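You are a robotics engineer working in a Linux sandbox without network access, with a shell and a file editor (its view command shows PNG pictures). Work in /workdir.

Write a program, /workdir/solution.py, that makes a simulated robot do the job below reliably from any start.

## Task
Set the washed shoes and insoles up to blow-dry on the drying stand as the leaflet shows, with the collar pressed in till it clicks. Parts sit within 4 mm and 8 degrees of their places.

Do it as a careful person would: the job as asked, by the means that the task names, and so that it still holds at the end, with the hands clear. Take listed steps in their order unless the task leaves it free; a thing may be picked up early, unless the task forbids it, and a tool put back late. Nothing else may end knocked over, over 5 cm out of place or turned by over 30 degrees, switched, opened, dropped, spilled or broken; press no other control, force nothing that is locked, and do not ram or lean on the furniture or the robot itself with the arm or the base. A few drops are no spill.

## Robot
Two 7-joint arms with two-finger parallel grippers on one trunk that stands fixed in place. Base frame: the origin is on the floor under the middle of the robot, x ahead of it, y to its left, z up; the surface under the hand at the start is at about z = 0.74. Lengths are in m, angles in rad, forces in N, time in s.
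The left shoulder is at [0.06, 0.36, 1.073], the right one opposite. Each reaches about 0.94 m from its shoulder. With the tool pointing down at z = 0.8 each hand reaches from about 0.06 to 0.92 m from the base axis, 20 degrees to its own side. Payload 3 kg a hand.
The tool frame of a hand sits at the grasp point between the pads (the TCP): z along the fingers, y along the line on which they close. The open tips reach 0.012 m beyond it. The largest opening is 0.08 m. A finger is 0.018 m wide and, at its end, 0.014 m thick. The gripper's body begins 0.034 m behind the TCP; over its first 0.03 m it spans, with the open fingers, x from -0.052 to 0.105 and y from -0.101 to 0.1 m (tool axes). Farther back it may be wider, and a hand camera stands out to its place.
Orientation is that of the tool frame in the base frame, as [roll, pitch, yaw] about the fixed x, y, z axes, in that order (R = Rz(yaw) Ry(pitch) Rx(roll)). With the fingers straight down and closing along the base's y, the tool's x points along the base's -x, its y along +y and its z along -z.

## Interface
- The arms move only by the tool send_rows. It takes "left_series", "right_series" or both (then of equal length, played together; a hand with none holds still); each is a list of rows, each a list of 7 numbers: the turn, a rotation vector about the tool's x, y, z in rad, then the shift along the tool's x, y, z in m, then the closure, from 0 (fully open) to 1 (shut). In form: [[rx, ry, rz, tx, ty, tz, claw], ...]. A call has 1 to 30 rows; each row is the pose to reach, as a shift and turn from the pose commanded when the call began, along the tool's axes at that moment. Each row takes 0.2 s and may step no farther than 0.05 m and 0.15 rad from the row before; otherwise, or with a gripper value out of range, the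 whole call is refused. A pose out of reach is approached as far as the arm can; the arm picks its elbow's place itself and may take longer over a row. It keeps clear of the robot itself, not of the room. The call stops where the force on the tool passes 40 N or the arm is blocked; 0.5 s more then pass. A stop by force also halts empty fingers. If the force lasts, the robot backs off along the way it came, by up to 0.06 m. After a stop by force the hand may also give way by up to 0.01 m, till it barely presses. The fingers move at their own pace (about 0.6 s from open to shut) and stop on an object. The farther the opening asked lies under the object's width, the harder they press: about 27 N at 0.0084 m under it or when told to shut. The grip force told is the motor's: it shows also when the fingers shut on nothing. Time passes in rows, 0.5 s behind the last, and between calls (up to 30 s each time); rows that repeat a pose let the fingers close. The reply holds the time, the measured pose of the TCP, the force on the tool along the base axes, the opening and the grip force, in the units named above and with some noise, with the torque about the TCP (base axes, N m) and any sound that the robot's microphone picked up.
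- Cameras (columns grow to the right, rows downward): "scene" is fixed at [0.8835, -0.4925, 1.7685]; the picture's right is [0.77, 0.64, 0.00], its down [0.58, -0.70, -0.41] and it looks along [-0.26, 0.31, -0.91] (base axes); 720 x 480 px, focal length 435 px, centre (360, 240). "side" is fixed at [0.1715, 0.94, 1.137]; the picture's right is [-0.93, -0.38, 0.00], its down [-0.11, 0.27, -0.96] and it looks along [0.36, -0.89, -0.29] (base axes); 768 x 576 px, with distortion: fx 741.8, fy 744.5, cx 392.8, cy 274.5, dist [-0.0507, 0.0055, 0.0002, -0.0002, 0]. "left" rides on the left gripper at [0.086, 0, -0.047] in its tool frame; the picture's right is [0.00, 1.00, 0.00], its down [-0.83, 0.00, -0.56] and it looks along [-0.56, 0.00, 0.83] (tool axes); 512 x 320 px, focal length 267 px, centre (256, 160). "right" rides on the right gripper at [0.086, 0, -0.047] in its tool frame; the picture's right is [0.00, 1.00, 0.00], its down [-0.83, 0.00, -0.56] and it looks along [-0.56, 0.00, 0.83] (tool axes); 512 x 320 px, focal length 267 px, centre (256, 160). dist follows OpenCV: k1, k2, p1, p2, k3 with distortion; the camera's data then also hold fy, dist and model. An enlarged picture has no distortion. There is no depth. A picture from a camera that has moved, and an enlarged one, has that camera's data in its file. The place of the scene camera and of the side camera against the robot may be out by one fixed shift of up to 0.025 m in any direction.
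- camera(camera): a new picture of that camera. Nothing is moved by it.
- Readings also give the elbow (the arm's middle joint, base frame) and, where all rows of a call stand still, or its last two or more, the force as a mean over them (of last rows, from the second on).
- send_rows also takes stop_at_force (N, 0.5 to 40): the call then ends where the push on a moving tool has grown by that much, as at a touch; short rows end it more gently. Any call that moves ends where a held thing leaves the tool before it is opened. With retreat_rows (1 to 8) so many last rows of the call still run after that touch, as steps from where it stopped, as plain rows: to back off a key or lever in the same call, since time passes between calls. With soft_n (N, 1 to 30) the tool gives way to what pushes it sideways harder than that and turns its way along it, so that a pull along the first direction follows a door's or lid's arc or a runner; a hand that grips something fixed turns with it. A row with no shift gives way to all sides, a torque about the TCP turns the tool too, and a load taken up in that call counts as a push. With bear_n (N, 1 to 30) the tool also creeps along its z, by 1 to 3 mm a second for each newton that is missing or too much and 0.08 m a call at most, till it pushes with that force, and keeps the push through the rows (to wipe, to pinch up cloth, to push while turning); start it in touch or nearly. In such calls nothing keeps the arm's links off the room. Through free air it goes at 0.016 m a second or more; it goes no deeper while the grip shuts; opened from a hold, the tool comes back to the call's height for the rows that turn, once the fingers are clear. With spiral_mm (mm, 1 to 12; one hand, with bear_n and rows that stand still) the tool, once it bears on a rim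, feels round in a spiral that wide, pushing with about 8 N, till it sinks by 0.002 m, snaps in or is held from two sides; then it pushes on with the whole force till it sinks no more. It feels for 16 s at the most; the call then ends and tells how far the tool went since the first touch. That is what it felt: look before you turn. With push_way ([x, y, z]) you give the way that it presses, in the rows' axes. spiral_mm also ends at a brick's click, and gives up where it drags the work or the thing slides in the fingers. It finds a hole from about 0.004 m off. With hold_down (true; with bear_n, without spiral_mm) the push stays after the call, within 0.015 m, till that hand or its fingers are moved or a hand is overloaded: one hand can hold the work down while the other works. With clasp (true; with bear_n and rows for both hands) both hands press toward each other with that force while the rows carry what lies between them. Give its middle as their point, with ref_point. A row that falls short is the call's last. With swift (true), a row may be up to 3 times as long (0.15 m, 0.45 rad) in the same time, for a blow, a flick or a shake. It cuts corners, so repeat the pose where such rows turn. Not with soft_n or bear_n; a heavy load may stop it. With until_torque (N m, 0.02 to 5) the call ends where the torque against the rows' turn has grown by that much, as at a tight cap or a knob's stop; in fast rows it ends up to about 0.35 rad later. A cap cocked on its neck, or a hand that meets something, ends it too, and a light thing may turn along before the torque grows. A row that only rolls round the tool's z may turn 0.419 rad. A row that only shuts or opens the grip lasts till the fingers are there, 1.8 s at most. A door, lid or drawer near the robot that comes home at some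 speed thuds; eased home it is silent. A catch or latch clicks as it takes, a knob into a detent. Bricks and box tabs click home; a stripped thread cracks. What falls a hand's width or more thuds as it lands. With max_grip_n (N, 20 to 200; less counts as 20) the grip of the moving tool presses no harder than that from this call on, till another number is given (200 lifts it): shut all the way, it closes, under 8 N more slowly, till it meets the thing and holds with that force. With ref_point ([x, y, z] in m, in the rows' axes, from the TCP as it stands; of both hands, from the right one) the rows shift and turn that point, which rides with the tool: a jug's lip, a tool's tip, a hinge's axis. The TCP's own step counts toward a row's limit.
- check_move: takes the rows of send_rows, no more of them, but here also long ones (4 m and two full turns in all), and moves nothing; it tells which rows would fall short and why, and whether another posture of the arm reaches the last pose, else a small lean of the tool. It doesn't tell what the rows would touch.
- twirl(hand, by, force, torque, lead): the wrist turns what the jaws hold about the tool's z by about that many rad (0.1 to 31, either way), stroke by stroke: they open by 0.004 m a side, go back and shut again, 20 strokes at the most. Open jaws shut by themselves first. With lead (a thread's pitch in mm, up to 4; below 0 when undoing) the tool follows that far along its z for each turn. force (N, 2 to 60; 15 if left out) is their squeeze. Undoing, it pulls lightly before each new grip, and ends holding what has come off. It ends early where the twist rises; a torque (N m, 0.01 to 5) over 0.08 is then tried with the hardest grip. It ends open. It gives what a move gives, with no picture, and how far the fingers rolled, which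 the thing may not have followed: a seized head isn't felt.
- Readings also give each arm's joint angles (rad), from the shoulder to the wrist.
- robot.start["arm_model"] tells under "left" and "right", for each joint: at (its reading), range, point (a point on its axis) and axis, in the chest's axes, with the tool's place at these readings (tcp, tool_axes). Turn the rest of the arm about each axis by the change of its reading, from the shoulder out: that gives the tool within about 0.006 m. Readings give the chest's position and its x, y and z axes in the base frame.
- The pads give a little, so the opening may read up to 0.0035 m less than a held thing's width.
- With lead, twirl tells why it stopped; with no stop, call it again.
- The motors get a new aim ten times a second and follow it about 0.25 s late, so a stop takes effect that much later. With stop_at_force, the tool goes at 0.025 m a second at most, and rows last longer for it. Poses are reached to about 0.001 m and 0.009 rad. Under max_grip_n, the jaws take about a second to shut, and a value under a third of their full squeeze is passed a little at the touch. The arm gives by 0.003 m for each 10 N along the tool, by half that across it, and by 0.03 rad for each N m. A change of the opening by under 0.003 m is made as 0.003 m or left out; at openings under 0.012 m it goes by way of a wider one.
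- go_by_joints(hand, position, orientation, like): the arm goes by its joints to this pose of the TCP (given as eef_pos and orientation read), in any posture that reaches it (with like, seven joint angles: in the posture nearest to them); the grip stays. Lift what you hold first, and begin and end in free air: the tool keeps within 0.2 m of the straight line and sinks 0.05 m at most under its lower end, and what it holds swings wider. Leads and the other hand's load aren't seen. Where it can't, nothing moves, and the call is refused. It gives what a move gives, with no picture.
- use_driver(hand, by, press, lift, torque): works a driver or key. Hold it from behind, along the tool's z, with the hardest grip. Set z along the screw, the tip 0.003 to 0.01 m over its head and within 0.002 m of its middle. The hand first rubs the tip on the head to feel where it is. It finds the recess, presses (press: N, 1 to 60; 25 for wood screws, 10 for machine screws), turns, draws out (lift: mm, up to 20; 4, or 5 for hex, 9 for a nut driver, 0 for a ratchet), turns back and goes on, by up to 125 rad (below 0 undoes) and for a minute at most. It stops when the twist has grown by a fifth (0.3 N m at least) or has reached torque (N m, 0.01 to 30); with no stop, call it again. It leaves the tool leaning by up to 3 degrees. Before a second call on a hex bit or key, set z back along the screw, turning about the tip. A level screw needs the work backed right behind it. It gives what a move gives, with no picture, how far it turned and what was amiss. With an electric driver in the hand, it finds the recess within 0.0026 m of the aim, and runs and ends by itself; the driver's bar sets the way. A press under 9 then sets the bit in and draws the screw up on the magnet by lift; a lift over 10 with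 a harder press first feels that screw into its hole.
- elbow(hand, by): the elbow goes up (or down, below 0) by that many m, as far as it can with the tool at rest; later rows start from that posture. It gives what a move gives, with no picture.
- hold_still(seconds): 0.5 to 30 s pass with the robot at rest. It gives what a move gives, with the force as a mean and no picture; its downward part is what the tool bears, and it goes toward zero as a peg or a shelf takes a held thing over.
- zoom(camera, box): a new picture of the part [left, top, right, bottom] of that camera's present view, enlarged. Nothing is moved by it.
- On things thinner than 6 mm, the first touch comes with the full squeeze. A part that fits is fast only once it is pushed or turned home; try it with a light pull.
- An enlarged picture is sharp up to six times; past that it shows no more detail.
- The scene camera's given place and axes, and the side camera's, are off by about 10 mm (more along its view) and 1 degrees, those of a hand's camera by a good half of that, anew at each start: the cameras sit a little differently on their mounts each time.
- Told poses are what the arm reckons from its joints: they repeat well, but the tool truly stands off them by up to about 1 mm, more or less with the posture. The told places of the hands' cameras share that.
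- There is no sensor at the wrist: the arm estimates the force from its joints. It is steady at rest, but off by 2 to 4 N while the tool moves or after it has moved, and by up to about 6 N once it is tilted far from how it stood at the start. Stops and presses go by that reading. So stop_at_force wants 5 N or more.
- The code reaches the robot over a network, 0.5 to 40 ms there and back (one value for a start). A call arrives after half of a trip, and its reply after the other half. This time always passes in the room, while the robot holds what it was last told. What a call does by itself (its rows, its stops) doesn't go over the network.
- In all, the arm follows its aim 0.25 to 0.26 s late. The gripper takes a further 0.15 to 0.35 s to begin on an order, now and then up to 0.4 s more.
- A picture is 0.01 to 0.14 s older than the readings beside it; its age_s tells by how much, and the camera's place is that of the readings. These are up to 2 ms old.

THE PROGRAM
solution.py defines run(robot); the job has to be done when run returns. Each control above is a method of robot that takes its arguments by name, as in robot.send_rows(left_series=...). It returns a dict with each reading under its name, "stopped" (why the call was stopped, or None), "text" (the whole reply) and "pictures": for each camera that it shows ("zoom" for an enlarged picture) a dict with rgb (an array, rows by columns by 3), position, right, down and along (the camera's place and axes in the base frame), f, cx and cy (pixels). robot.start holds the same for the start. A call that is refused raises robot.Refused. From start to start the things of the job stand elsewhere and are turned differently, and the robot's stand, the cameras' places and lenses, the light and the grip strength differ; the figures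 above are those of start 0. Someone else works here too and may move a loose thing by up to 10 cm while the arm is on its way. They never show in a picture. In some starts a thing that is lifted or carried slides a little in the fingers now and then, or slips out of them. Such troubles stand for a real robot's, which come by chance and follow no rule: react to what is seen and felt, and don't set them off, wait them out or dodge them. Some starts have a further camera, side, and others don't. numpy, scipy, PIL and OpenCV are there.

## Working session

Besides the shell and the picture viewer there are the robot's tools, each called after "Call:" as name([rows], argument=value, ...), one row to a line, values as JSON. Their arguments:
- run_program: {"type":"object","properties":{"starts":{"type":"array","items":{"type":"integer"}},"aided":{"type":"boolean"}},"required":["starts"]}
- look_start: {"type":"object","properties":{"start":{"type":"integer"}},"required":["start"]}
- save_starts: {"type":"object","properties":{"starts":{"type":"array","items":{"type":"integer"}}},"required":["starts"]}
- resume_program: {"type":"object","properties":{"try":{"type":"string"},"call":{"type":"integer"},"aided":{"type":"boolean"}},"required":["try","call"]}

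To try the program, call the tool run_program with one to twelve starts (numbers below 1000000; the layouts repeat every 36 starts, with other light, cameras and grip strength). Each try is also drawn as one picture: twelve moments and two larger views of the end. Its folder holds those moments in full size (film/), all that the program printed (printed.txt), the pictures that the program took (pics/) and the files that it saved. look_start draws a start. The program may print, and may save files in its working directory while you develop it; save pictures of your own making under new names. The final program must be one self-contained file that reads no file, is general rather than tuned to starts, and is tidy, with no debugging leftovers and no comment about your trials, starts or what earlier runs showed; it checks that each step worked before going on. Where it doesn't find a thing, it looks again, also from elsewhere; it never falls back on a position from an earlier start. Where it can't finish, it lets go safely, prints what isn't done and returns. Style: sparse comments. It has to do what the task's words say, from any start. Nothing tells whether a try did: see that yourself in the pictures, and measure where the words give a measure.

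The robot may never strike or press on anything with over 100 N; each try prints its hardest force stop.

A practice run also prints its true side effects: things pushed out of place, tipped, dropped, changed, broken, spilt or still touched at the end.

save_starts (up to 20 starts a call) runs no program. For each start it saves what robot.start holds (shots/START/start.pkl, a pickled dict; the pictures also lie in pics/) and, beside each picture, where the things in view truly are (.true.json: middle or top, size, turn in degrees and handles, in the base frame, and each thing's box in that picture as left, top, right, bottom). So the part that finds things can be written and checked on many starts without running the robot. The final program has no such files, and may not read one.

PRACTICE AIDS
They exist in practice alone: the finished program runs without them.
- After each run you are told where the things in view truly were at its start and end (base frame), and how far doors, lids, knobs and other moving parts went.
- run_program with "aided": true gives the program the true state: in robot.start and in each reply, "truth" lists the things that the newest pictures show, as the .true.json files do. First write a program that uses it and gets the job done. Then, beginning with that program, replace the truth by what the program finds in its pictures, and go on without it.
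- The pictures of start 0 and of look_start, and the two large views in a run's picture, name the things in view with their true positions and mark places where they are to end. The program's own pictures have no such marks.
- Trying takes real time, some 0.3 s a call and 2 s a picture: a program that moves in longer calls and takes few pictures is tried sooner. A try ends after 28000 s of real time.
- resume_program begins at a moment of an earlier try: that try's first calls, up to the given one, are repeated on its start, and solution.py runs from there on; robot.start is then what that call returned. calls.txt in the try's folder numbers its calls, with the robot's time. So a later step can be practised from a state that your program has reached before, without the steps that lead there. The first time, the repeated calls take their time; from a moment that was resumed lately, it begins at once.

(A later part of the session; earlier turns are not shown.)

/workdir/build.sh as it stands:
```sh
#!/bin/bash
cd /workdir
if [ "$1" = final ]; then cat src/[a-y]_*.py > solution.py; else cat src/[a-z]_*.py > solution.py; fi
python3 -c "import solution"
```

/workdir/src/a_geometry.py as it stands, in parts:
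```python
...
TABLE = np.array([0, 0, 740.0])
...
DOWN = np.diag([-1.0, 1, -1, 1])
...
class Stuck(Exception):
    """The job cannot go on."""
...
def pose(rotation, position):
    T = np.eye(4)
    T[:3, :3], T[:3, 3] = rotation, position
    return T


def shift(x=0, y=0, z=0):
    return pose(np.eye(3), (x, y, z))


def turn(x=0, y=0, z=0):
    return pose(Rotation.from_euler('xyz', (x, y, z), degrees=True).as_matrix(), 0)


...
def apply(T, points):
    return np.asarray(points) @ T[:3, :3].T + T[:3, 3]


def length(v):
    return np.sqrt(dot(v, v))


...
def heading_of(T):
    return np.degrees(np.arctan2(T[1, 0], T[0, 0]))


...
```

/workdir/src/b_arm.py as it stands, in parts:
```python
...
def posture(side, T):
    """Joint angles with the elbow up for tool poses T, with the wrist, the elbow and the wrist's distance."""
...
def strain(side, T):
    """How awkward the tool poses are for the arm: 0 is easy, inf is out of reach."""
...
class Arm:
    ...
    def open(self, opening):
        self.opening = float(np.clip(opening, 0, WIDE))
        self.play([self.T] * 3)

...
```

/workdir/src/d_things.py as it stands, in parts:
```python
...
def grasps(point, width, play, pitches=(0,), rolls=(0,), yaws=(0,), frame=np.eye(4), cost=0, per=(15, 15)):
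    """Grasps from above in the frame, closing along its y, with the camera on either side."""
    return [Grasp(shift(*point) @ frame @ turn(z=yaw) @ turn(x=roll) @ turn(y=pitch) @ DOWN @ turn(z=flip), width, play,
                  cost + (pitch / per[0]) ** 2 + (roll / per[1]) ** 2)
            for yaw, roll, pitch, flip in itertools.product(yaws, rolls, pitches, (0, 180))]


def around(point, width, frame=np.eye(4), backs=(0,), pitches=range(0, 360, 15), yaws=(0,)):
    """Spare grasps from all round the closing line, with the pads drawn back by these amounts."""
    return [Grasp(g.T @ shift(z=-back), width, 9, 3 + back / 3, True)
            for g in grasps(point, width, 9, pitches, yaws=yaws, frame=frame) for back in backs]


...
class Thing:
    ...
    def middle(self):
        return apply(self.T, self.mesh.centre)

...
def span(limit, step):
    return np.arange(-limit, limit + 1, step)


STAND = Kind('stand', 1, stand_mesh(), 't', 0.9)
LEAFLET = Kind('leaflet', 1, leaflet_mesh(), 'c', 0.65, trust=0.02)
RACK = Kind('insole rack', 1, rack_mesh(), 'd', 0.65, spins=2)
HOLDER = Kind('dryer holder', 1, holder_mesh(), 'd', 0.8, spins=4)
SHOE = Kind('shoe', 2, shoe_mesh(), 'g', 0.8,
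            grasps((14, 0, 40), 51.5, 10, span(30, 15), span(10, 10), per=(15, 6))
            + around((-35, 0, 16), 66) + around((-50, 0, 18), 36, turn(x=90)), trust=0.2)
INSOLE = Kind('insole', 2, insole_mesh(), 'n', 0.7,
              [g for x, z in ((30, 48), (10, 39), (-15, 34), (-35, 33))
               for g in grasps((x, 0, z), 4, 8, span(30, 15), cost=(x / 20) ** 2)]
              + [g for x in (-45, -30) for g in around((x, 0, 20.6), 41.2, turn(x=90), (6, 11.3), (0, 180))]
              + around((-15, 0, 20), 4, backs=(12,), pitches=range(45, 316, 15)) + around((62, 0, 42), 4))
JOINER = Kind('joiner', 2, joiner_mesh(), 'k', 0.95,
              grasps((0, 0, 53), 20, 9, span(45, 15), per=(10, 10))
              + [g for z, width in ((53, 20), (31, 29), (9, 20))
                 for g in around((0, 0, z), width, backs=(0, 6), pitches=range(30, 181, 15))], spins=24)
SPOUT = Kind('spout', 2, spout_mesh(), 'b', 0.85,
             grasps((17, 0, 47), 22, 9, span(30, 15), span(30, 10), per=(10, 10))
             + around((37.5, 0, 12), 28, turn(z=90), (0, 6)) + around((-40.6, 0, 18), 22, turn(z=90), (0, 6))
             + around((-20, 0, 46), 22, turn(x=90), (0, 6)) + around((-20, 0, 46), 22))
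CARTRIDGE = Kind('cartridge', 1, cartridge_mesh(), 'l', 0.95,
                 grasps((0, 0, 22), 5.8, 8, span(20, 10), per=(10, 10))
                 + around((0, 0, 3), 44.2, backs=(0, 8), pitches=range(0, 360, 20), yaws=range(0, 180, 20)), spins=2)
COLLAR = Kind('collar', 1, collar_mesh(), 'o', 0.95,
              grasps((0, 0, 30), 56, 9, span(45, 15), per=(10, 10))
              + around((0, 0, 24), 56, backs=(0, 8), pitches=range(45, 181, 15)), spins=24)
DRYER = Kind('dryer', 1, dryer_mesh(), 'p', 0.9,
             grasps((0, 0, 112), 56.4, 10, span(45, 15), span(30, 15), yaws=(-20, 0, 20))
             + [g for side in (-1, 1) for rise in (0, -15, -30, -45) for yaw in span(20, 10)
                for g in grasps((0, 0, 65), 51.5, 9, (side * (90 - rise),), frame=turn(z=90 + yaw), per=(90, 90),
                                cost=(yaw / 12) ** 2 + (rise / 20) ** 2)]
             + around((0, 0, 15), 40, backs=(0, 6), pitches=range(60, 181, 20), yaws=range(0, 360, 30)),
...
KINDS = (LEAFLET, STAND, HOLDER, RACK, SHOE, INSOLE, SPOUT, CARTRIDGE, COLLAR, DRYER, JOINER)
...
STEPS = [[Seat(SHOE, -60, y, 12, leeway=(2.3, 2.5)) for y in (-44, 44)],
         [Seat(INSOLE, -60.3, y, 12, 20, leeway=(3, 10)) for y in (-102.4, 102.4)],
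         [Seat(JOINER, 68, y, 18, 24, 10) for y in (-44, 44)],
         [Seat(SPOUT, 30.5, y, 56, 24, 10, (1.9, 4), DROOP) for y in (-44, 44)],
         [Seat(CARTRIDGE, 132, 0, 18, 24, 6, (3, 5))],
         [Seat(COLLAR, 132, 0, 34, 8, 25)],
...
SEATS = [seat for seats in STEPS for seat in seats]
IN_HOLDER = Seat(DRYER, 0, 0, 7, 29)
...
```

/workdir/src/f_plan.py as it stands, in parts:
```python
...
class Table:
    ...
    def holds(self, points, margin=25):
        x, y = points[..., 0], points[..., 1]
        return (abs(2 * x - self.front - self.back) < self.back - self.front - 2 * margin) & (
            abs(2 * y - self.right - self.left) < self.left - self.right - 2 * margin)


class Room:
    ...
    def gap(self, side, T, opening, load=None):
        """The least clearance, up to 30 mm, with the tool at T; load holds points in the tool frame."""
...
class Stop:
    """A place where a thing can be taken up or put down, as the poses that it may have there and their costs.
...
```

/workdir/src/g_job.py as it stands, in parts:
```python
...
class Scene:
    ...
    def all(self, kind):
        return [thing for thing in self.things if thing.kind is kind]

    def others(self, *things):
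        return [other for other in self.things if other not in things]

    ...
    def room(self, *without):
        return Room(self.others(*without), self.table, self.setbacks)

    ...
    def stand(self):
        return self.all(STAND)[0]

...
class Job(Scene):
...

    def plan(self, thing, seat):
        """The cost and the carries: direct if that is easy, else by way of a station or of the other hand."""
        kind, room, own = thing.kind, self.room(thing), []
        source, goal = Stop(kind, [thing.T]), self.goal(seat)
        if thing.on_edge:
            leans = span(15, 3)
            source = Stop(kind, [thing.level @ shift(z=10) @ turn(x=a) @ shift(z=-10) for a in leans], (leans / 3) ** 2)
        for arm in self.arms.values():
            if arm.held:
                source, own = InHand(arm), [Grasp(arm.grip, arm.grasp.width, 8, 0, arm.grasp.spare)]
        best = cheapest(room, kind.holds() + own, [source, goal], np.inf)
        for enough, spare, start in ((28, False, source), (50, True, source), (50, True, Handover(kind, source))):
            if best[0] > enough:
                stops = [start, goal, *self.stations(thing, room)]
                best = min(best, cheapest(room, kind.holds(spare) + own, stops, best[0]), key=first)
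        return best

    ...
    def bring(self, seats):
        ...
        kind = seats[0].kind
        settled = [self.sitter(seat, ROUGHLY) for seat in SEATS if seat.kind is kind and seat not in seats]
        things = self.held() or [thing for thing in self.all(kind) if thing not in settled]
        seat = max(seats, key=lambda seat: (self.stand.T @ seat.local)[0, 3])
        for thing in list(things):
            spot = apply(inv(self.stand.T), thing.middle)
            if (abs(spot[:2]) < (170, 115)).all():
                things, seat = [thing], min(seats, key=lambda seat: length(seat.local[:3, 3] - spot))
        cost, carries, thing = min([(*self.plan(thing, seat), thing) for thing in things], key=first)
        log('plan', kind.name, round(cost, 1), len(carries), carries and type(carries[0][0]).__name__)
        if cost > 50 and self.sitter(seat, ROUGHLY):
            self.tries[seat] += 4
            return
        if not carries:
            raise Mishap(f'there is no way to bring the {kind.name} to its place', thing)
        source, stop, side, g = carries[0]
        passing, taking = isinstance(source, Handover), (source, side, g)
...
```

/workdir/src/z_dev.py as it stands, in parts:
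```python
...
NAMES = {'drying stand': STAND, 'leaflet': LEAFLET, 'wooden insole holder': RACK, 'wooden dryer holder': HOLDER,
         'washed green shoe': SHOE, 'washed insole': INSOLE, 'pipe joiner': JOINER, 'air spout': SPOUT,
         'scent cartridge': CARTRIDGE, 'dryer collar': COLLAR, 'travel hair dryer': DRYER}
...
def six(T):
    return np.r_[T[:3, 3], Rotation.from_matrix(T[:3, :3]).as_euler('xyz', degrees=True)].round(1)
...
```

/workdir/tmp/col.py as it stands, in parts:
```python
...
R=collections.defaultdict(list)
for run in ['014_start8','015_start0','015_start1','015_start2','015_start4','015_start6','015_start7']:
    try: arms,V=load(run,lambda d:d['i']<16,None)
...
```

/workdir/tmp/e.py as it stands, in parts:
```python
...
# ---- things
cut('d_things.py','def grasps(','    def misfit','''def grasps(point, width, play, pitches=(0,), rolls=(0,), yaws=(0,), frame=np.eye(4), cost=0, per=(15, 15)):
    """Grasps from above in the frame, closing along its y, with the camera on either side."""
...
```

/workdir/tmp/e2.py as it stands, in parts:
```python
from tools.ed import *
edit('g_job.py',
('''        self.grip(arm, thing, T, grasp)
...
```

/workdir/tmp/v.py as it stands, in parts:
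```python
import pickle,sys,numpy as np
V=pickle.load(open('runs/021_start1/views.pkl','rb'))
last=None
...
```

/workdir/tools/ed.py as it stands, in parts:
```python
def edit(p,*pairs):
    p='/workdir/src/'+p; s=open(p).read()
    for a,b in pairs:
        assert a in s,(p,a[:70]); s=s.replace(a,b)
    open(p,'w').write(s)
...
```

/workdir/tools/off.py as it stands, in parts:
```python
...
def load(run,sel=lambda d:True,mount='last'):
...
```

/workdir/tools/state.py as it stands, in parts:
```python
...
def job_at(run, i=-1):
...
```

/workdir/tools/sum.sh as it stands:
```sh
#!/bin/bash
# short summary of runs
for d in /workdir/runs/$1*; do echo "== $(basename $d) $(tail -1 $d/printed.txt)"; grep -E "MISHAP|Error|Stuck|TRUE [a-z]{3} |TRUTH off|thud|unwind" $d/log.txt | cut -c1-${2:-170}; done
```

```bash
cd /workdir; tools/sum.sh 023 150 | uniq | head -70; for s in 0 2 3 4; do grep -E "plan|ADOPT|placed" runs/023_start$s/log.txt | cut -c1-170 > tmp/l$s.txt; done; cat tmp/l0.txt
```

```text
== 023_start0 real 373 robot 646 calls 420
[420 646s] TRUE sho 1.2/1/0 sho 2.3/0/0 ins 2.2/0/5 ins 2.8/0/5 joi 1.6/0/3 joi 1.3/0/2 spo 3.8/1/4 spo 4.8/3/4 car 1.7/0/0 col 0.7/0/0 dry 1.4/0/2
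== 023_start2 real 377 robot 653 calls 363
[20 48s] TRUTH off leaflet 13.7 [1005.   92.  133.] -87.0 0
[238 357s] MISHAP there is no way to bring the spout to its place
[241 368s] TRUTH off air spout 423.0 [ 887. -466.   28.] 172.0 0
[252 388s] MISHAP there is no way to bring the spout to its place
[258 409s]   unwind right None
[265 422s] MISHAP there is no way to bring the spout to its place
[277 451s] MISHAP there is no way to bring the spout to its place
[289 480s] MISHAP there is no way to bring the spout to its place
[301 508s] MISHAP there is no way to bring the spout to its place
[313 535s] MISHAP there is no way to bring the spout to its place
[325 563s] MISHAP there is no way to bring the spout to its place
[331 580s]   unwind right None
[338 591s] MISHAP there is no way to bring the spout to its place
[350 618s] MISHAP there is no way to bring the spout to its place
[362 645s] MISHAP there is no way to bring the spout to its place
[363 653s] TRUE sho 1.4/1/0 sho 0.5/0/0 ins 1.8/0/4 ins 3.5/0/5 joi 1.2/0/0 joi 1.4/0/3 spo 88.6/0/4 spo 4.1/0/4 car 302.3/19/0 col 211.5/0/0 dry 178.
== 023_start3 real 323 robot 570 calls 420
[144 217s] TRUTH off washed insole 8.6 [519. 121.  72.] -89.0 6
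[420 570s] TRUE sho 1.3/0/0 sho 1.4/0/0 ins 1.9/0/5 ins 2.0/0/5 joi 0.8/0/2 joi 1.5/0/3 spo 2.8/-1/4 spo 4.0/-1/4 car 0.7/0/0 col 0.7/0/0 dry 2.8/0/2
== 023_start4 real 467 robot 864 calls 503
[166 259s] MISHAP the joiner slipped out of the fingers
[168 262s] TRUTH off pipe joiner 315.9 [ 526. -386.   31.] 39.0 0
[399 563s] MISHAP the stand is not where it was
[416 614s]   unwind left None
[427 648s]   rows {} F [-2.1  2.1 -0.4] gap 0.0794 STOP stopped in row 16 (right hand): the held thing left the tool; the commanded pose is now the me
[427 648s] MISHAP the dryer slipped out of the fingers
[440 686s] TRUTH off travel hair dryer 85.0 [ 490. -607.   21.] 165.0 85
[503 864s] TRUE sho 0.9/0/0 sho 2.0/-1/0 ins 2.8/0/5 ins 2.0/0/5 joi 0.8/0/2 joi 0.9/0/3 spo 3.6/-1/4 spo 3.4/1/4 car 1.7/-1/0 col 0.7/0/0 dry 497.4/-
[33 76s] plan shoe 12.2 1 Stop
[61 111s] placed [ 0.2  0.3 -0.   0.   0.   0.3] [0.4 0.3] truth-est [0.4 0.4 0.5] tilt 0/0
[61 111s] plan shoe 14.7 1 Stop
[90 147s] placed [-0.5 -0.1  0.  -0.   0.  -0.2] [0.5 0.2] truth-est [-1.3 -0.3  0.5] tilt 0/0
[90 147s] plan insole 16.9 1 Stop
[122 196s] placed [ 0.   0.6 -0.  -0.2  0.   0.1] [0.3 0.2] truth-est [-1.4 -1.6  0.7] tilt 5/0
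[122 196s] plan insole 15.5 1 Stop
[158 249s] placed [-0.  -1.4  0.  -2.2 -0.  -1. ] [0.1 2.4] truth-est [-2.5  2.4  0.9] tilt 5/2
[158 249s] plan joiner 12.0 1 Stop
[188 288s] placed [  0.8  -0.1  -0.   -0.    0.  -60. ] [0.8 0. ] truth-est [ 0.4  0.5 -0. ] tilt 0/0
[188 288s] plan joiner 14.1 1 Stop
[219 331s] placed [ -0.5   0.6   0.   -0.   -0.  120. ] [0.8 0. ] truth-est [ 0.7  0.6 -0. ] tilt 0/0
[219 331s] plan spout 12.3 1 Stop
[250 376s] placed [-1.  -0.5  0.1  0.  -0.   0.2] [1.1 0.2] truth-est [0.5 0.4 0.1] tilt 4/4
[250 376s] plan spout 12.3 1 Stop
[281 413s] placed [-0.4 -0.4  0.   0.  -0.   0.5] [0.6 0.5] truth-est [0.3 0.7 0.2] tilt 4/4
[281 413s] plan cartridge 24.4 1 Stop
[307 447s] placed [ 0.1 -0.6  0.   0.  -0.   0. ] [0.7 0. ] truth-est [-1.1  0.1 -0.3] tilt 0/0
[307 447s] plan collar 12.3 1 Stop
[337 488s] placed [  0.1   0.3  -0.   -0.   -0.  -90. ] [0.3 0. ] truth-est [ 0.1 -0.5 -0. ] tilt 0/0
[337 488s] plan dryer 41.2 1 Handover
[352 534s] ADOPT
[364 558s] plan dryer 12.4 1 InHand
[384 586s] placed [ 2.8 -0.5 -0.   0.   0.  -0.9] [3.  0.9] truth-est [-0.4  0.6 -0.7] tilt 2/0
[384 586s] plan dryer 12.4 1 Stop
[411 622s] placed [ 1.5 -0.1 -0.  -0.   0.  -0.7] [1.6 0.7] truth-est [-0.   0.4 -0.7] tilt 2/0
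```

```bash
cd /workdir; ls start0 start0/pics; python3 - <<'EOF'
import json,glob
f=sorted(glob.glob('shots/0/pics/*scene*.true.json'))[0]
d=json.load(open(f))
L=d if isinstance(d,list) else d[list(d)[0]]
print(type(d), list(d)[:5] if isinstance(d,dict) else '')
for t in L:
    if isinstance(t,dict) and ('spout' in t['name'] or 'stand' in t['name']): print(t)
EOF
sed -n '/^\[384 /,/^\[441 /p' runs/023_start4/log.txt | cut -c1-200 | head -70
```

```text
start0:
pics

start0/pics:
000_left.json
000_left.png
000_right.json
000_right.png
000_scene.json
000_scene.png
000_side.json
000_side.png
<class 'dict'> ['time_s', 'things']
[384 540s]  fit dryer 1 q 0.87 [422.9  69.6  19.5  84.9   6.1   0.1] moved 0.8 0.1
[384 540s] plan dryer 27.6 2 Stop
[384 540s] TAKE right dryer grasp [   0.    0.   65. -100.   90.    0.] opening 69.5 tool [423.6   4.9  25.2  -3.9   5.1  90.7]
[386 542s]  fit dryer 1 q 0.88 [422.6  69.8  19.5  84.9   6.1   0.1] moved 0.3 0.0
[388 543s]  fit dryer 1 q 0.89 [422.4  69.9  19.5  84.9   6.1   0.1] moved 0.2 0.0
[394 551s]   open right 0 -> gap 51.4 F [-1.4  0.3  0.2] q [ 0.45  0.54  0.3   2.26 -0.66  0.44 -0.27]
[395 551s]  grip dryer q 0.91 delta [-0.2  0.   0.2 -0.2  0.2  0.3]
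[395 551s] PUT [ 769.4 -169.    46.     0.     0.   173.8] tool [ 769.3 -168.2  111.2   49.9   89.7  -36.1] F [-1.4  0.3  0.2]
[399 563s]  fit stand 1 q 0.00 [749.2 -38.6  -0.    0.   -0.  -81.2] moved 0.0 0.0
[399 563s] MISHAP the stand is not where it was
[406 580s]  fit shoe 3 q 0.86 [784.3  24.3  12.    0.   -0.  -81.7] moved 2.7 0.0
[406 580s]  fit shoe 3 q 0.89 [696.9  12.3  12.    0.   -0.  -80.8] moved 2.2 0.3
[406 580s]  fit insole 3 q 0.58 [842.6  34.3  12.    1.8  -0.  -82.4] moved 3.2 3.1
[406 580s]  fit insole 3 q 0.57 [640.3   3.   12.    0.9  -0.  -81.7] moved 2.9 1.9
[406 580s]  fit spout 3 q 0.91 [797.4 -62.5  53.7   0.7  -4.3 -79.4] moved 1.6 2.0
[406 580s]  fit spout 3 q 0.90 [711.9 -76.4  54.   -0.1  -4.  -82.4] moved 2.0 0.6
[406 580s]  fit cartridge 2 q 0.15 [ 776.8 -169.3   18.     0.    -0.   -61.9] moved 6.7 19.9
[406 580s]  fit collar 3 q 0.89 [ 770.2 -170.5   34.    -0.     0.    83.8] moved 1.4 0.0
[406 580s]  fit joiner 2 q 0.81 [ 717.4 -113.1   18.    -0.     0.    68.8] moved 1.1 0.0
[406 580s] find stand 0.68 [755.  -40.4  -0.   -0.   -0.  -84.6]
[406 580s] find stand 1.04 [749.6 -39.6  -0.   -0.   -0.  -81.2]
[406 580s] find cartridge 0.66 [701.6 -42.5  38.6  67.5  17.2 179.4]
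[406 580s] find cartridge 0.51 [ 731.   -84.4   32.5  133.9   -9.8 -105.9]
[416 614s]   unwind left None
[417 614s] find cartridge 0.54 [694.7 -38.4  48.4 100.2 -39.5 -90.1]
[417 614s] find cartridge 0.54 [ 732.3  -79.8    0.     0.     0.  -106. ]
[426 638s] find cartridge 0.59 [712.2 -78.6  25.6 111.   19.4 119.5]
[426 638s] find cartridge 0.51 [ 699.7  -90.7   40.9 -157.2  -48.6  -12.2]
[427 648s]   rows {} F [-2.1  2.1 -0.4] gap 0.0794 STOP stopped in row 16 (right hand): the held thing left the tool; the commanded pose is now the measured one ['heard: thud, thud']
[427 648s] MISHAP the dryer slipped out of the fingers
[436 669s] find cartridge 0.0 [ 769.7 -170.1   18.    -0.    -0.   -81.2]
[436 669s] find cartridge 0.0 [ 769.7 -170.1   18.    -0.    -0.   -81.2]
[436 669s] find dryer 1.44 [ 513.7 -685.9   20.9  -85.4    1.1  -14.1]
[440 686s] TRUTH off travel hair dryer 85.0 [ 490. -607.   21.] 165.0 85
[459 730s] find cartridge 0.58 [758.5 -23.4  55.  156.3 -36.4 -14.8]
[459 730s] find cartridge 0.56 [771.7 -29.3  40.1   2.3 -27.1 -49.7]
[481 789s] find cartridge 0.67 [769.2 -18.   31.9  49.  -41.3 140.6]
[481 789s] find cartridge 0.76 [682.4 -23.7  39.2 153.1 -55.8   3.6]
[501 847s] find cartridge 0.66 [ 709.5    9.    32.2 -140.6  -40.2  -62.6]
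[501 847s] find cartridge 0.76 [725.6  12.6  -0.    0.   -0.   91.6]
[503 864s] END shoe [0.6 0.4]
[503 864s] END shoe [2.1 0.5]
[503 864s] END insole [1.5 1. ]
[503 864s] END insole [1.3 2.1]
[503 864s] END joiner [1. 0.]
[503 864s] END joiner [0.9 0. ]
[503 864s] END spout [1.5 1.1]
[503 864s] END spout [0.8 2. ]
[503 864s] END cartridge None
[503 864s] END collar [0.6 0. ]
[503 864s] END dryer None
[503 864s] TRUE shoe [0.1 0.8 0.5] 0.0 0
[503 864s] TRUE shoe [1.8 0.6 0.5] -1.0 0
[503 864s] TRUE insole [ 2.6 -0.8  0.8] 0.0 5
[503 864s] TRUE insole [ 0.5 -1.8  0.8] 0.0 5
[503 864s] TRUE joiner [0.1 0.8 0. ] 0 2
[503 864s] TRUE joiner [-0.1  0.9  0. ] 0 3
[503 864s] TRUE spout [-1.7  2.  -2.5] -1.0 4
[503 864s] TRUE spout [-2.2  0.1 -2.5] 1.0 4
[503 864s] TRUE cartridge [ 1.7  0.1 -0.2] -1.0 0
[503 864s] TRUE collar [0.7 0.2 0. ] 0 0
[503 864s] TRUE dryer [ 346.  -344.7  -94.6] -114.0 85
[503 864s] TRUE sho 0.9/0/0 sho 2.0/-1/0 ins 2.8/0/5 ins 2.0/0/5 joi 0.8/0/2 joi 0.9/0/3 spo 3.6/-1/4 spo 3.4/1/4 car 1.7/-1/0 col 0.7/0/0 dry 497.4/-114/85Traceback (most recent call last):
  File "<stdin>", line 6, in <module>
TypeError: 'float' object is not iterable
```

View /workdir/runs/023_start4/film.png

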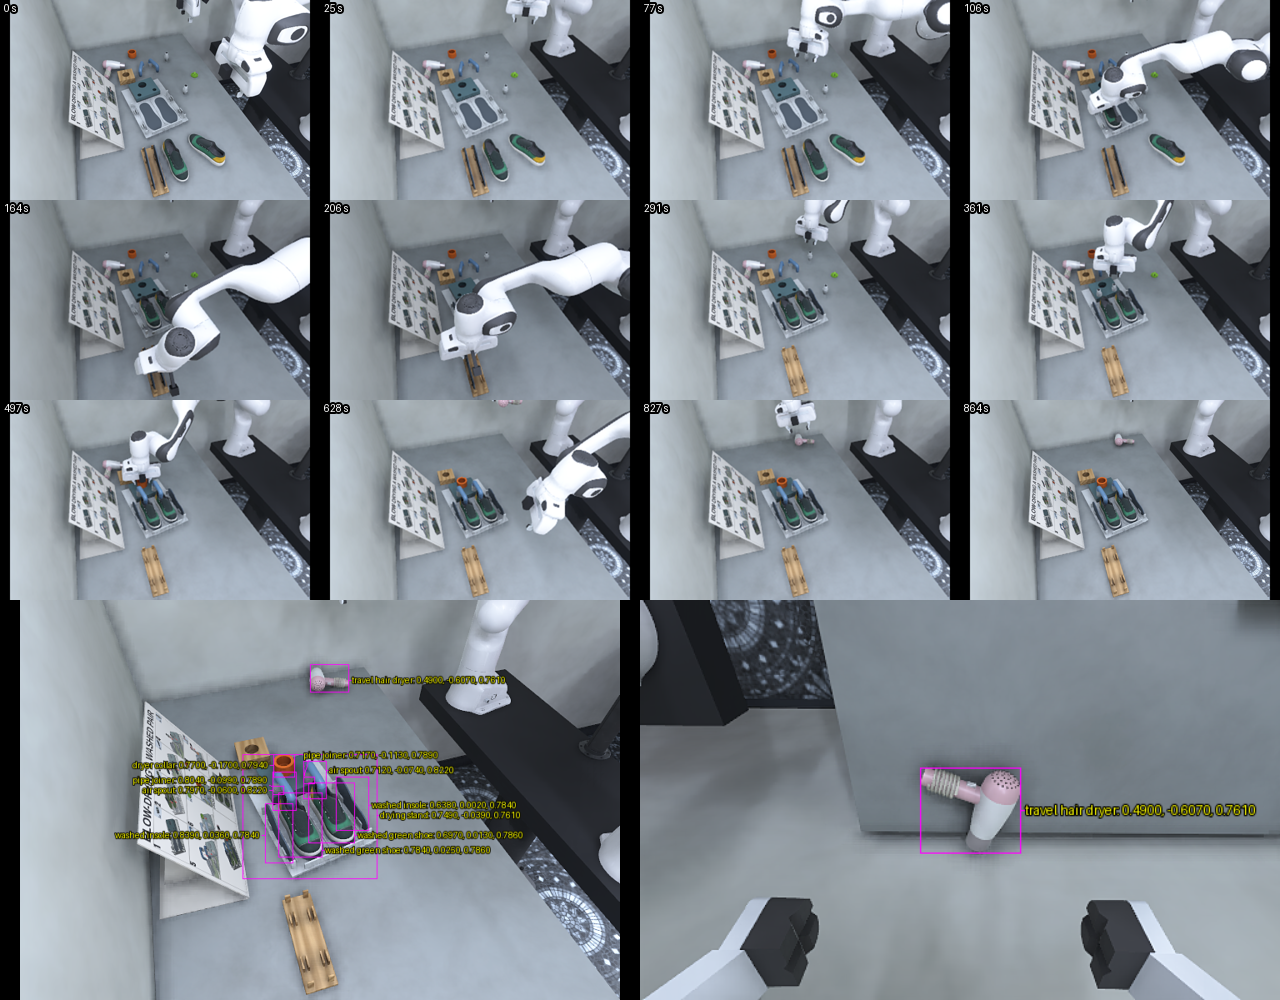

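```bash
cd /workdir; python3 - <<'EOF'
import json,glob
f=sorted(glob.glob('shots/0/pics/*scene*.true.json'))[0]
for t in json.load(open(f))['things']:
    if 'spout' in t['name'] or 'stand' in t['name']: print(t)
EOF
cat > tmp/sp.py <<'EOF'
from tools.state import *
job=job_at('023_start2'); print(vars(job.table))
th=max(job.all(SPOUT),key=lambda t:t.T[0,3]); print(six(th.T)); room=job.room(th)
for t in job.things: print(t.kind.name,six(t.T)) if length(t.middle-th.middle)<250 else 0
out=[]
for g in SPOUT.holds(True):
    T=th.T@g.T; s=strain('right',np.array([T,T@shift(z=-85),shift(z=55)@T]))
    if np.isfinite(s[0]): out.append((s[0],six(g.T@DOWN),s[1:],room.gap('right',T,g.opening),room.gap('right',T@shift(z=-85),g.opening),g.spare))
out.sort(key=first)
for o in out[:12]: print(o)
print(len(out)); print(min(posture('right',th.T@g.T)[3] for g in SPOUT.holds()))
EOF
./py tmp/sp.py
```

```text
{'name': 'drying stand', 'centre': [0.454, 0.006, 0.761], 'size': [0.34, 0.23, 0.042], 'yaw': 167.0, 'tilt': 0, 'foot_top_z': [0.74, 0.782], 'box': [339, 118, 428, 245]}
{'name': 'air spout', 'centre': [0.573, -0.433, 0.768], 'size': [0.103, 0.028, 0.057], 'yaw': -80.0, 'tilt': 0, 'foot_top_z': [0.74, 0.797], 'box': [257, 303, 288, 346]}
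{'name': 'air spout', 'centre': [0.717, -0.106, 0.768], 'size': [0.103, 0.028, 0.057], 'yaw': -76.0, 'tilt': 0, 'foot_top_z': [0.74, 0.797], 'box': [395, 241, 419, 282]}
{'front': np.float64(315.0), 'back': np.float64(1145.0), 'right': np.float64(-675.0), 'left': np.float64(605.0), 'clear': 0}
[771.2 -64.8  53.4   0.   -4.  -90.8]
stand [727.3 -34.8  -0.    0.   -0.  -90.7]
dryer holder [ 840.6 -287.7    0.     0.     0.  -172. ]
shoe [684.1  26.1  12.    0.   -0.  -90.5]
shoe [772.5  25.   12.    0.   -0.  -91. ]
insole [831.7  24.3  12.    3.4  -0.  -89.7]
insole [624.9  26.7  12.   -1.5  -0.  -91.4]
spout [771.2 -64.8  53.4   0.   -4.  -90.8]
joiner [ 770.4 -103.3   18.    -0.     0.    59.3]
joiner [ 683.  -101.6   18.    -0.     0.    74.3]
(np.float64(0.03755700501250951), array([  17.,    0.,   47.,    0.,    0., -180.]), array([0.04, 0.04]), np.float64(19.298769198177233), 30, False)
(np.float64(0.04250066042342653), array([ 17.,   0.,  47., -10.,   0., 180.]), array([0.04, 0.04]), np.float64(16.325633037078713), 30, False)
(np.float64(0.04884012749757632), array([  17. ,    0. ,   47. ,  -30.9,  -13. , -172.4]), array([0.05, 0.05]), np.float64(1.0469151238205825), 30, False)
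(np.float64(0.06246641852874933), array([  17. ,    0. ,   47. ,  -20.6,  -14.1, -174.8]), array([0.06, 0.06]), np.float64(13.588745428777594), 30, False)
(np.float64(0.0692040614612277), array([ 17.,   0.,  47., -20.,   0., 180.]), array([0.06, 0.06]), np.float64(12.95607864054302), 30, False)
(np.float64(0.07104051705934737), array([-20.,   0.,  46.,  -0., -15., 180.]), array([0.07, 0.07]), np.float64(10.403302275328729), 30, True)
(np.float64(0.07165939965454236), array([  17. ,    0. ,   47. ,  -10.3,  -14.8, -177.3]), array([0.07, 0.07]), np.float64(16.99818280416555), 30, False)
(np.float64(0.07808013778814266), array([ 17.,   0.,  47.,  -0., -15., 180.]), array([0.08, 0.07]), np.float64(19.956538852284858), 30, False)
(np.float64(0.09900812716526985), array([ 17. ,   0. ,  47. , -10.3,  14.8, 177.3]), array([0.09, 0.1 ]), np.float64(17.087575943719095), 30, False)
(np.float64(0.17886636882484894), array([ 17. ,   0. ,  47. , -20.6,  14.1, 174.8]), array([0.16, 0.16]), np.float64(13.640537921991072), 30, False)
(np.float64(0.18522844749897613), array([ 17.,   0.,  47., -30.,   0., 180.]), array([0.18, 0.14]), np.float64(6.5399836857637865), 30, False)
(np.float64(0.21095888431765858), array([ 17. ,   0. ,  47. ,  11.5, -29.5, 174.3]), array([0.2, 0.2]), np.float64(19.234528158571326), 30, False)
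41
590.1995884470566
```

```bash
cd /workdir; sed -i "s/job_at('023_start2')/job_at('023_start2',40)/" tmp/sp.py; ./py tmp/sp.py; grep -E "plan" runs/023_start2/log.txt | head -12
```

```text
{'front': np.float64(315.0), 'back': np.float64(1145.0), 'right': np.float64(-675.0), 'left': np.float64(605.0), 'clear': 0}
[ 886.  -465.    -0.    -0.    -0.   172.6]
dryer holder [ 840.9 -288.4    0.     0.     0.  -172.3]
spout [ 886.  -465.    -0.    -0.    -0.   172.6]
cartridge [ 638.6 -455.8    0.     0.    -0.   107.3]
dryer [ 841.5 -288.1   10.     0.9    2.3  -82. ]
(np.float64(0.07895353110003485), array([ 17.,   0.,  47.,  -0., -15., 180.]), array([0.08, 0.08]), np.float64(-22.285186370717497), np.float64(21.286012338760028), False)
(np.float64(0.07928261530124972), array([ 17.,   0.,  47.,  -0., -30., 180.]), array([0.08, 0.08]), np.float64(-22.37505380015091), np.float64(20.397182043475425), False)
(np.float64(0.09357140483149048), array([ 17. ,   0. ,  47. ,  10.3, -14.8, 177.3]), array([0.09, 0.09]), np.float64(-11.643585844545612), 30, False)
(np.float64(0.12547081931540957), array([  17. ,    0. ,   47. ,  -10.3,  -14.8, -177.3]), array([0.13, 0.12]), np.float64(-22.458465065453737), np.float64(8.871614374782865), False)
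(np.float64(0.13020187807634703), array([ 17. ,   0. ,  47. ,  11.5, -29.5, 174.3]), array([0.14, 0.12]), np.float64(-12.969247064683998), 30, False)
(np.float64(0.16355392823075848), array([ 17. ,   0. ,  47. ,  20.6, -14.1, 174.8]), array([0.16, 0.16]), np.float64(-10.31739117711561), 30, False)
(np.float64(0.1913743725937514), array([  17. ,    0. ,   47. ,  -11.5,  -29.5, -174.3]), array([0.22, 0.17]), np.float64(-22.482311610984766), np.float64(8.531756489791007), False)
(np.float64(0.22497028914715078), array([  17. ,    0. ,   47. ,  -20.6,  -14.1, -174.8]), array([0.23, 0.21]), np.float64(-22.374868143935544), np.float64(-3.663098238127077), False)
(np.float64(0.2889978002618775), array([17. ,  0. , 47. , 11.5, 29.5,  5.7]), array([0.3 , 0.28]), np.float64(-22.48231161098488), np.float64(8.531756489791064), False)
(np.float64(0.29082498247623173), array([ 17. ,   0. ,  47. ,  22.8, -28. , 168.8]), array([0.32, 0.26]), np.float64(-10.444058079958552), 30, False)
(np.float64(0.3224633577343092), array([17. ,  0. , 47. , 20.6, 14.1,  5.2]), array([0.32, 0.31]), np.float64(-22.374868143935487), np.float64(-3.6630982381269632), False)
(np.float64(0.3517961130641689), array([17. ,  0. , 47. , 10.3, 14.8,  2.7]), array([0.31, 0.38]), np.float64(-22.458465065453737), np.float64(8.871614374782835), False)
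26
653.5330201595413
[32 76s] plan shoe 13.3 1 Stop
[60 110s] plan shoe 14.3 1 Stop
[87 146s] plan insole 31.6 1 Stop
[119 197s] plan insole 25.9 1 Stop
[150 243s] plan joiner 12.0 1 Stop
[180 282s] plan joiner 12.0 1 Stop
[209 316s] plan spout 12.2 1 Stop
[238 357s] plan spout inf 0 []
[252 388s] plan spout inf 0 []
[265 422s] plan spout inf 0 []
[277 451s] plan spout inf 0 []
[289 480s] plan spout inf 0 []
```

Call:
save_starts(starts=[12,13,14,15,16,17,18,19,20,21,22,23])

```text
shots/12: start.pkl, pics/000_scene.true.json, pics/000_right.true.json, pics/000_left.true.json, pics/000_side.true.json
shots/13: start.pkl, pics/000_scene.true.json, pics/000_right.true.json, pics/000_left.true.json, pics/000_side.true.json
shots/14: start.pkl, pics/000_scene.true.json, pics/000_right.true.json, pics/000_left.true.json, pics/000_side.true.json
shots/15: start.pkl, pics/000_scene.true.json, pics/000_right.true.json, pics/000_left.true.json, pics/000_side.true.json
shots/16: start.pkl, pics/000_scene.true.json, pics/000_right.true.json, pics/000_left.true.json, pics/000_side.true.json
shots/17: start.pkl, pics/000_scene.true.json, pics/000_right.true.json, pics/000_left.true.json, pics/000_side.true.json
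shots/18: start.pkl, pics/000_scene.true.json, pics/000_right.true.json, pics/000_left.true.json, pics/000_side.true.json
shots/19: start.pkl, pics/000_scene.true.json, pics/000_right.true.json, pics/000_left.true.json, pics/000_side.true.json
shots/20: start.pkl, pics/000_scene.true.json, pics/000_right.true.json, pics/000_left.true.json, pics/000_side.true.json
shots/21: start.pkl, pics/000_scene.true.json, pics/000_right.true.json, pics/000_left.true.json, pics/000_side.true.json
shots/22: start.pkl, pics/000_scene.true.json, pics/000_right.true.json, pics/000_left.true.json, pics/000_side.true.json
shots/23: start.pkl, pics/000_scene.true.json, pics/000_right.true.json, pics/000_left.true.json, pics/000_side.true.json
```

```bash
cd /workdir; ls tools tmp/*.py | tr '\n' ' '; cat > tools/lay.py <<'EOF'
from tools.state import *
import json,glob
def truth(s):
    T={}
    for f in glob.glob(f'/workdir/shots/{s}/pics/*.true.json'):
        for t in json.load(open(f))['things']: T[t['name'],tuple(t['centre'])]=t
    return list(T.values())
def thing_from(t):
    kind=NAMES[t['name']]; R=turn(z=t['yaw']); c=np.array(t['centre'])*1000-TABLE
    if kind is DRYER and t['tilt']>30: R=R@kind.rests[0]
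    if kind is LEAFLET: return Thing(kind,shift(c[0],c[1],0)@R)
    T=shift(*(c-R[:3,:3]@kind.mesh.centre))@pose(R[:3,:3],0)
    if kind is not INSOLE and not (kind is DRYER and t['tilt']<=30): T[2,3]=R[2,3]
    if kind is INSOLE: T[2,3]=10
    return Thing(kind,T)
if __name__=='__main__':
  for s in range(24):
    T=truth(s); th=[thing_from(t) for t in T]
    d=[t for t in T if NAMES[t['name']] is DRYER]
    miss=[k.name for k in KINDS if sum(t.kind is k for t in th)<k.count]
    g=lambda k:' '.join('%d,%d,%d'%(*t.middle[:2],heading_of(t.T)) for t in th if t.kind is k)
    print(s,'st',g(STAND),'| dr',g(DRYER),d and d[0]['tilt'],'| sp',g(SPOUT),'| ra',g(RACK),'| le',g(LEAFLET),miss)
EOF
./py tools/lay.py
```

```text
tmp/back.py tmp/cm.py tmp/col.py tmp/det.py tmp/dl.py tmp/dp.py tmp/drift.py tmp/e.py tmp/e1.py tmp/e2.py tmp/exp.py tmp/exp_f.py tmp/fall.py tmp/ff.py tmp/fp.py tmp/fq.py tmp/fq2.py tmp/fq3.py tmp/fs.py tmp/fs2.py tmp/ip.py tmp/lf.py tmp/lf2.py tmp/mos.py tmp/pr.py tmp/rk.py tmp/shoe.py tmp/sol_keep.py tmp/sp.py tmp/sv.py tmp/t.py tmp/v.py  tools: ba.py ds.py ed.py eng.py fitdev.py meas.py mont.py off.py state.py sum.sh tab.py 0 st 454,6,167 | dr 813,-380,40 85 | sp 573,-433,-80 717,-106,-76 | ra 694,361,-83 | le 894,36,-88 []
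1 st 676,-43,-94 | dr 765,-454,96 85 | sp 588,-534,-28 467,-64,178 | ra 785,293,-92 | le 917,-40,-89 []
2 st 727,-35,-91 | dr 847,-333,-82 2 | sp 638,-350,144 887,-466,172 | ra 838,253,-89 | le  ['leaflet', 'dryer holder']
3 st 628,55,-89 | dr 762,-275,-117 2 | sp 386,-192,3 663,-268,92 | ra 738,365,-89 | le 930,80,-89 []
4 st 749,-39,-81 | dr 903,-373,73 85 | sp 654,-336,-71 736,-327,-112 | ra  | le  ['leaflet', 'dryer holder', 'insole rack']
5 st 733,126,-89 | dr 975,-281,-34 85 | sp 783,-276,114 749,-113,-89 | ra  | le  ['leaflet', 'dryer holder', 'insole rack']
6 st 788,129,-89 | dr 774,-105,13 85 | sp 629,-154,37 789,-318,-76 | ra  | le  ['leaflet', 'dryer holder', 'insole rack']
7 st 753,18,-91 | dr 842,-311,37 85 | sp 700,-256,-118 702,-346,-177 | ra  | le  ['leaflet', 'insole rack']
8 st 554,130,-179 | dr 731,-196,-102 2 | sp 451,-227,-10 588,-103,-55 | ra 751,397,-86 | le  ['leaflet']
9 st 623,10,-89 | dr 733,-319,127 85 | sp 644,-254,92 434,-227,-82 | ra  | le  ['leaflet', 'insole rack']
10 st 677,-16,15 | dr 875,-322,12 85 | sp 595,-438,71 714,-241,31 | ra 888,314,-92 | le  ['leaflet', 'dryer holder']
11 st 551,76,-7 | dr 850,-172,-87 2 | sp 806,23,-134 525,-127,-176 | ra 839,401,-89 | le 1014,159,-92 []
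12 st 765,13,-85 | dr 532,-104,-150 85 | sp 592,-325,-48 487,-419,-57 | ra 835,310,-89 | le  ['leaflet']
13 st 621,84,7 | dr 747,-347,-167 85 | sp 524,-359,97 608,-209,-166 | ra 794,362,-105 | le 917,30,-89 []
14 st 563,-86,-19 | dr 885,-451,-62 85 | sp 385,-525,-176 644,-352,-75 | ra 742,207,-88 | le  ['leaflet']
15 st 453,21,177 | dr 830,-287,125 85 | sp 414,-300,-97 610,-165,-152 | ra 755,287,-94 | le 920,16,-88 []
16 st 642,-113,175 | dr 859,-524,-55 85 | sp 523,-327,61 658,-304,24 | ra  | le  ['leaflet', 'insole rack']
17 st 609,18,-92 | dr 754,-408,-160 85 | sp 570,-237,-100 397,-116,0 | ra 775,349,-89 | le  ['leaflet']
18 st 596,-43,-91 | dr 907,-336,46 85 | sp 543,-396,174 681,-535,155 | ra 738,265,-89 | le 910,3,-94 []
19 st 647,-53,-17 | dr 685,-313,122 85 | sp 485,-288,146 529,-422,40 | ra 919,270,-104 | le  ['leaflet', 'dryer holder']
20 st 660,73,-87 | dr 722,-220,-91 2 | sp 531,-283,-101 593,-184,-100 | ra 807,377,-100 | le 910,-35,-89 []
21 st 618,58,-92 | dr 719,-390,-66 85 | sp 556,-290,4 517,-199,-98 | ra 745,358,-87 | le  ['leaflet']
22 st 627,20,-89 | dr 462,-330,-23 85 | sp 779,-92,-82 411,-96,-78 | ra 760,334,-95 | le 922,11,-89 []
23 st 620,124,-89 | dr 803,-261,-100 85 | sp 539,-355,179 485,-262,-128 | ra 730,428,-100 | le  ['leaflet']
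```

```bash
cd /workdir; cat > tmp/st.py <<'EOF'
from tools.lay import *
from collections import defaultdict
G=defaultdict(list); P=defaultdict(list)
for s in range(24):
    th=[thing_from(t) for t in truth(s)]
    st=[t for t in th if t.kind is STAND][0]
    cl=[apply(t.T,t.mesh.cloud)[:,:2] for t in th]
    for i,a in enumerate(th):
        P[a.kind.name].append(a.middle[:2])
        g=[cKDTree(cl[j]).query(cl[i])[0].min() for j,b in enumerate(th) if j!=i and {a.kind,b.kind} not in ({INSOLE},{INSOLE,RACK}) and b.kind is not LEAFLET and not ({a.kind,b.kind}=={DRYER,HOLDER} and length(a.middle[:2]-b.middle[:2])<60)]
        G[a.kind.name].append(min(g))
for k in G: p=np.array(P[k]); print(k,len(p),'gaps',np.sort(G[k])[:6].round(),'med',np.median(G[k]).round(),'x',p[:,0].min().round(),p[:,0].max().round(),'y',p[:,1].min().round(),p[:,1].max().round())
EOF
./py tmp/st.py
```

```text
stand 24 gaps [ 2. 18. 18. 19. 20. 21.] med 34.0 x 453.0 788.0 y -113.0 130.0
shoe 48 gaps [21. 27. 32. 33. 34. 36.] med 58.0 x 326.0 854.0 y 65.0 480.0
insole 48 gaps [33. 34. 34. 37. 39. 40.] med 60.0 x 673.0 937.0 y 206.0 432.0
joiner 48 gaps [ 0. 20. 25. 26. 27. 32.] med 55.0 x 313.0 836.0 y -558.0 115.0
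spout 48 gaps [18. 20. 24. 25. 25. 28.] med 40.0 x 385.0 887.0 y -535.0 23.0
cartridge 24 gaps [18. 22. 25. 27. 31. 32.] med 52.0 x 342.0 853.0 y -545.0 25.0
dryer 24 gaps [0. 0. 1. 2. 5. 8.] med 36.0 x 462.0 975.0 y -524.0 -104.0
collar 24 gaps [ 8. 24. 31. 36. 42. 51.] med 61.0 x 386.0 835.0 y -499.0 84.0
dryer holder 18 gaps [ 0.  1.  5. 12. 13. 20.] med 25.0 x 701.0 847.0 y -342.0 -127.0
insole rack 18 gaps [18. 19. 30. 33. 33. 36.] med 39.0 x 694.0 919.0 y 207.0 428.0
leaflet 9 gaps [11. 19. 20. 29. 30. 33.] med 30.0 x 894.0 1014.0 y -40.0 160.0
```

```bash
cd /workdir; cat > tmp/e3.py <<'EOF'
from tools.ed import *
edit('d_things.py',
('''             grasps((17, 0, 47), 22, 9, span(30, 15), span(30, 10), per=(10, 10))
''','''             grasps((17, 0, 47), 22, 9, span(45, 15), span(40, 10), per=(10, 10))
             + around((37.5, 0, 20), 28, backs=(6,), pitches=span(45, 15), yaws=(-30, 0, 30))
'''),
)
edit('g_job.py',
('''    def plan(self, thing, seat):
        """The cost and the carries: direct if that is easy, else by way of a station or of the other hand."""
        kind, room, own = thing.kind, self.room(thing), []
        source, goal = Stop(kind, [thing.T]), self.goal(seat)
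''','''    def plan(self, thing, goal, *without):
        """The cost and the carries: direct if that is easy, else by way of a station or of the other hand."""
        kind, room, source, own = thing.kind, self.room(thing, *without), Stop(thing.kind, [thing.T]), []
'''),
('self.plan(thing, seat), thing)','self.plan(thing, self.goal(seat)), thing)'),
)
EOF
./py tmp/e3.py; ./build.sh
cat > tmp/syn.py <<'EOF'
from tools.state import *
seed=int(sys.argv[1]); rng=np.random.default_rng(seed)
RUNS=['023_start0','021_start1','023_start2','023_start3','023_start4','015_start6','015_start7','014_start8']
jobs=[job_at(r,16) for r in RUNS]
def scatter(job):
    st=job.stand; tb=job.table
    fixed=[t for t in job.things if t.kind in (STAND,LEAFLET,RACK,INSOLE)]
    def place(kind,box,gap=19,rest=np.eye(4),yaws=(0,360)):
        tree=cKDTree(np.vstack([apply(t.T,t.mesh.cloud)[:,:2] for t in fixed]))
        for _ in range(3000):
            T=shift(rng.uniform(*box[:2]),rng.uniform(*box[2:]))@turn(z=rng.uniform(*yaws))@rest
            P=apply(T,kind.mesh.cloud)
            if tb.holds(P,30).all() and tree.query(P[:,:2])[0].min()>gap and length(apply(T,kind.mesh.centre)[:2]-(60,np.sign(T[1,3])*360))<920: break
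        else: raise Stuck()
        fixed.append(Thing(kind,T)); return fixed[-1]
    h=place(HOLDER,(700,850,-345,-125))
    if rng.random()<0.3:
        for _ in range(50):
            d=Thing(DRYER,h.T@IN_HOLDER.local@turn(z=90*rng.integers(4)))
            if cKDTree(np.vstack([apply(t.T,t.mesh.cloud)[:,:2] for t in fixed if t is not h])).query(apply(d.T,d.mesh.cloud)[:,:2])[0].min()>10: break
        fixed.append(d)
    else: place(DRYER,(600,950,-520,-100),5,DRYER.rests[rng.integers(2)])
    for _ in range(2): place(SHOE,(330,850,100,480),25)
    for k in (SPOUT,SPOUT,JOINER,JOINER,CARTRIDGE,COLLAR): place(k,(340,880,-545,30))
    job.things=fixed
if __name__=='__main__':
  for n in range(int(sys.argv[2])):
    job=jobs[n%len(jobs)]; keep=list(job.things); out=[]; t0=time.time()
    try: scatter(job)
    except Stuck: continue
    for seats in STEPS:
        kind=seats[0].kind
        if kind is INSOLE:
            ins=job.all(INSOLE); job.things=job.others(*ins)+[Thing(INSOLE,job.stand.T@s.local) for s in seats]; continue
        left=job.all(kind)
        for seat in sorted(seats,key=lambda s:-(job.stand.T@s.local)[0,3]):
            c,car,th=min([(*job.plan(t,job.goal(seat)),t) for t in left],key=first)
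            if c>30: out.append('%s:%.0f%s%d'%(kind.name[:3],c,'H' if car and isinstance(car[0][0],Handover) else '/',len(car)))
            if c>80: pickle.dump((n%len(jobs),[(t.kind.name,t.T) for t in job.things],job.things.index(th),SEATS.index(seat)),open(f'tmp/hard_{seed}_{n}_{kind.name[:3]}.pkl','wb'))
            th.T=job.stand.T@seat.local@seat.sag; left.remove(th)
    print(n,RUNS[n%len(jobs)][-1],' '.join(out),'%.0fs'%(time.time()-t0),flush=True); job.things=keep
EOF
(timeout 560 ./py tmp/syn.py 1 64 > tmp/syn1.txt 2>&1 & timeout 560 ./py tmp/syn.py 2 64 > tmp/syn2.txt 2>&1; wait); cat tmp/syn1.txt tmp/syn2.txt | wc -l;  cat tmp/syn1.txt tmp/syn2.txt | tr '\n' ';'
```

```text
16
Traceback (most recent call last):;  File "/workdir/tmp/syn.py", line 4, in <module>;    jobs=[job_at(r,16) for r in RUNS];          ~~~~~~^^^^^^;  File "/workdir/tools/state.py", line 3, in job_at;    D=pickle.load(open(f'/workdir/runs/{run}/views.pkl','rb')); d=D[i];                                                                  ~^^^;IndexError: list index out of range;Traceback (most recent call last):;  File "/workdir/tmp/syn.py", line 4, in <module>;    jobs=[job_at(r,16) for r in RUNS];          ~~~~~~^^^^^^;  File "/workdir/tools/state.py", line 3, in job_at;    D=pickle.load(open(f'/workdir/runs/{run}/views.pkl','rb')); d=D[i];                                                                  ~^^^;IndexError: list index out of range;
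```

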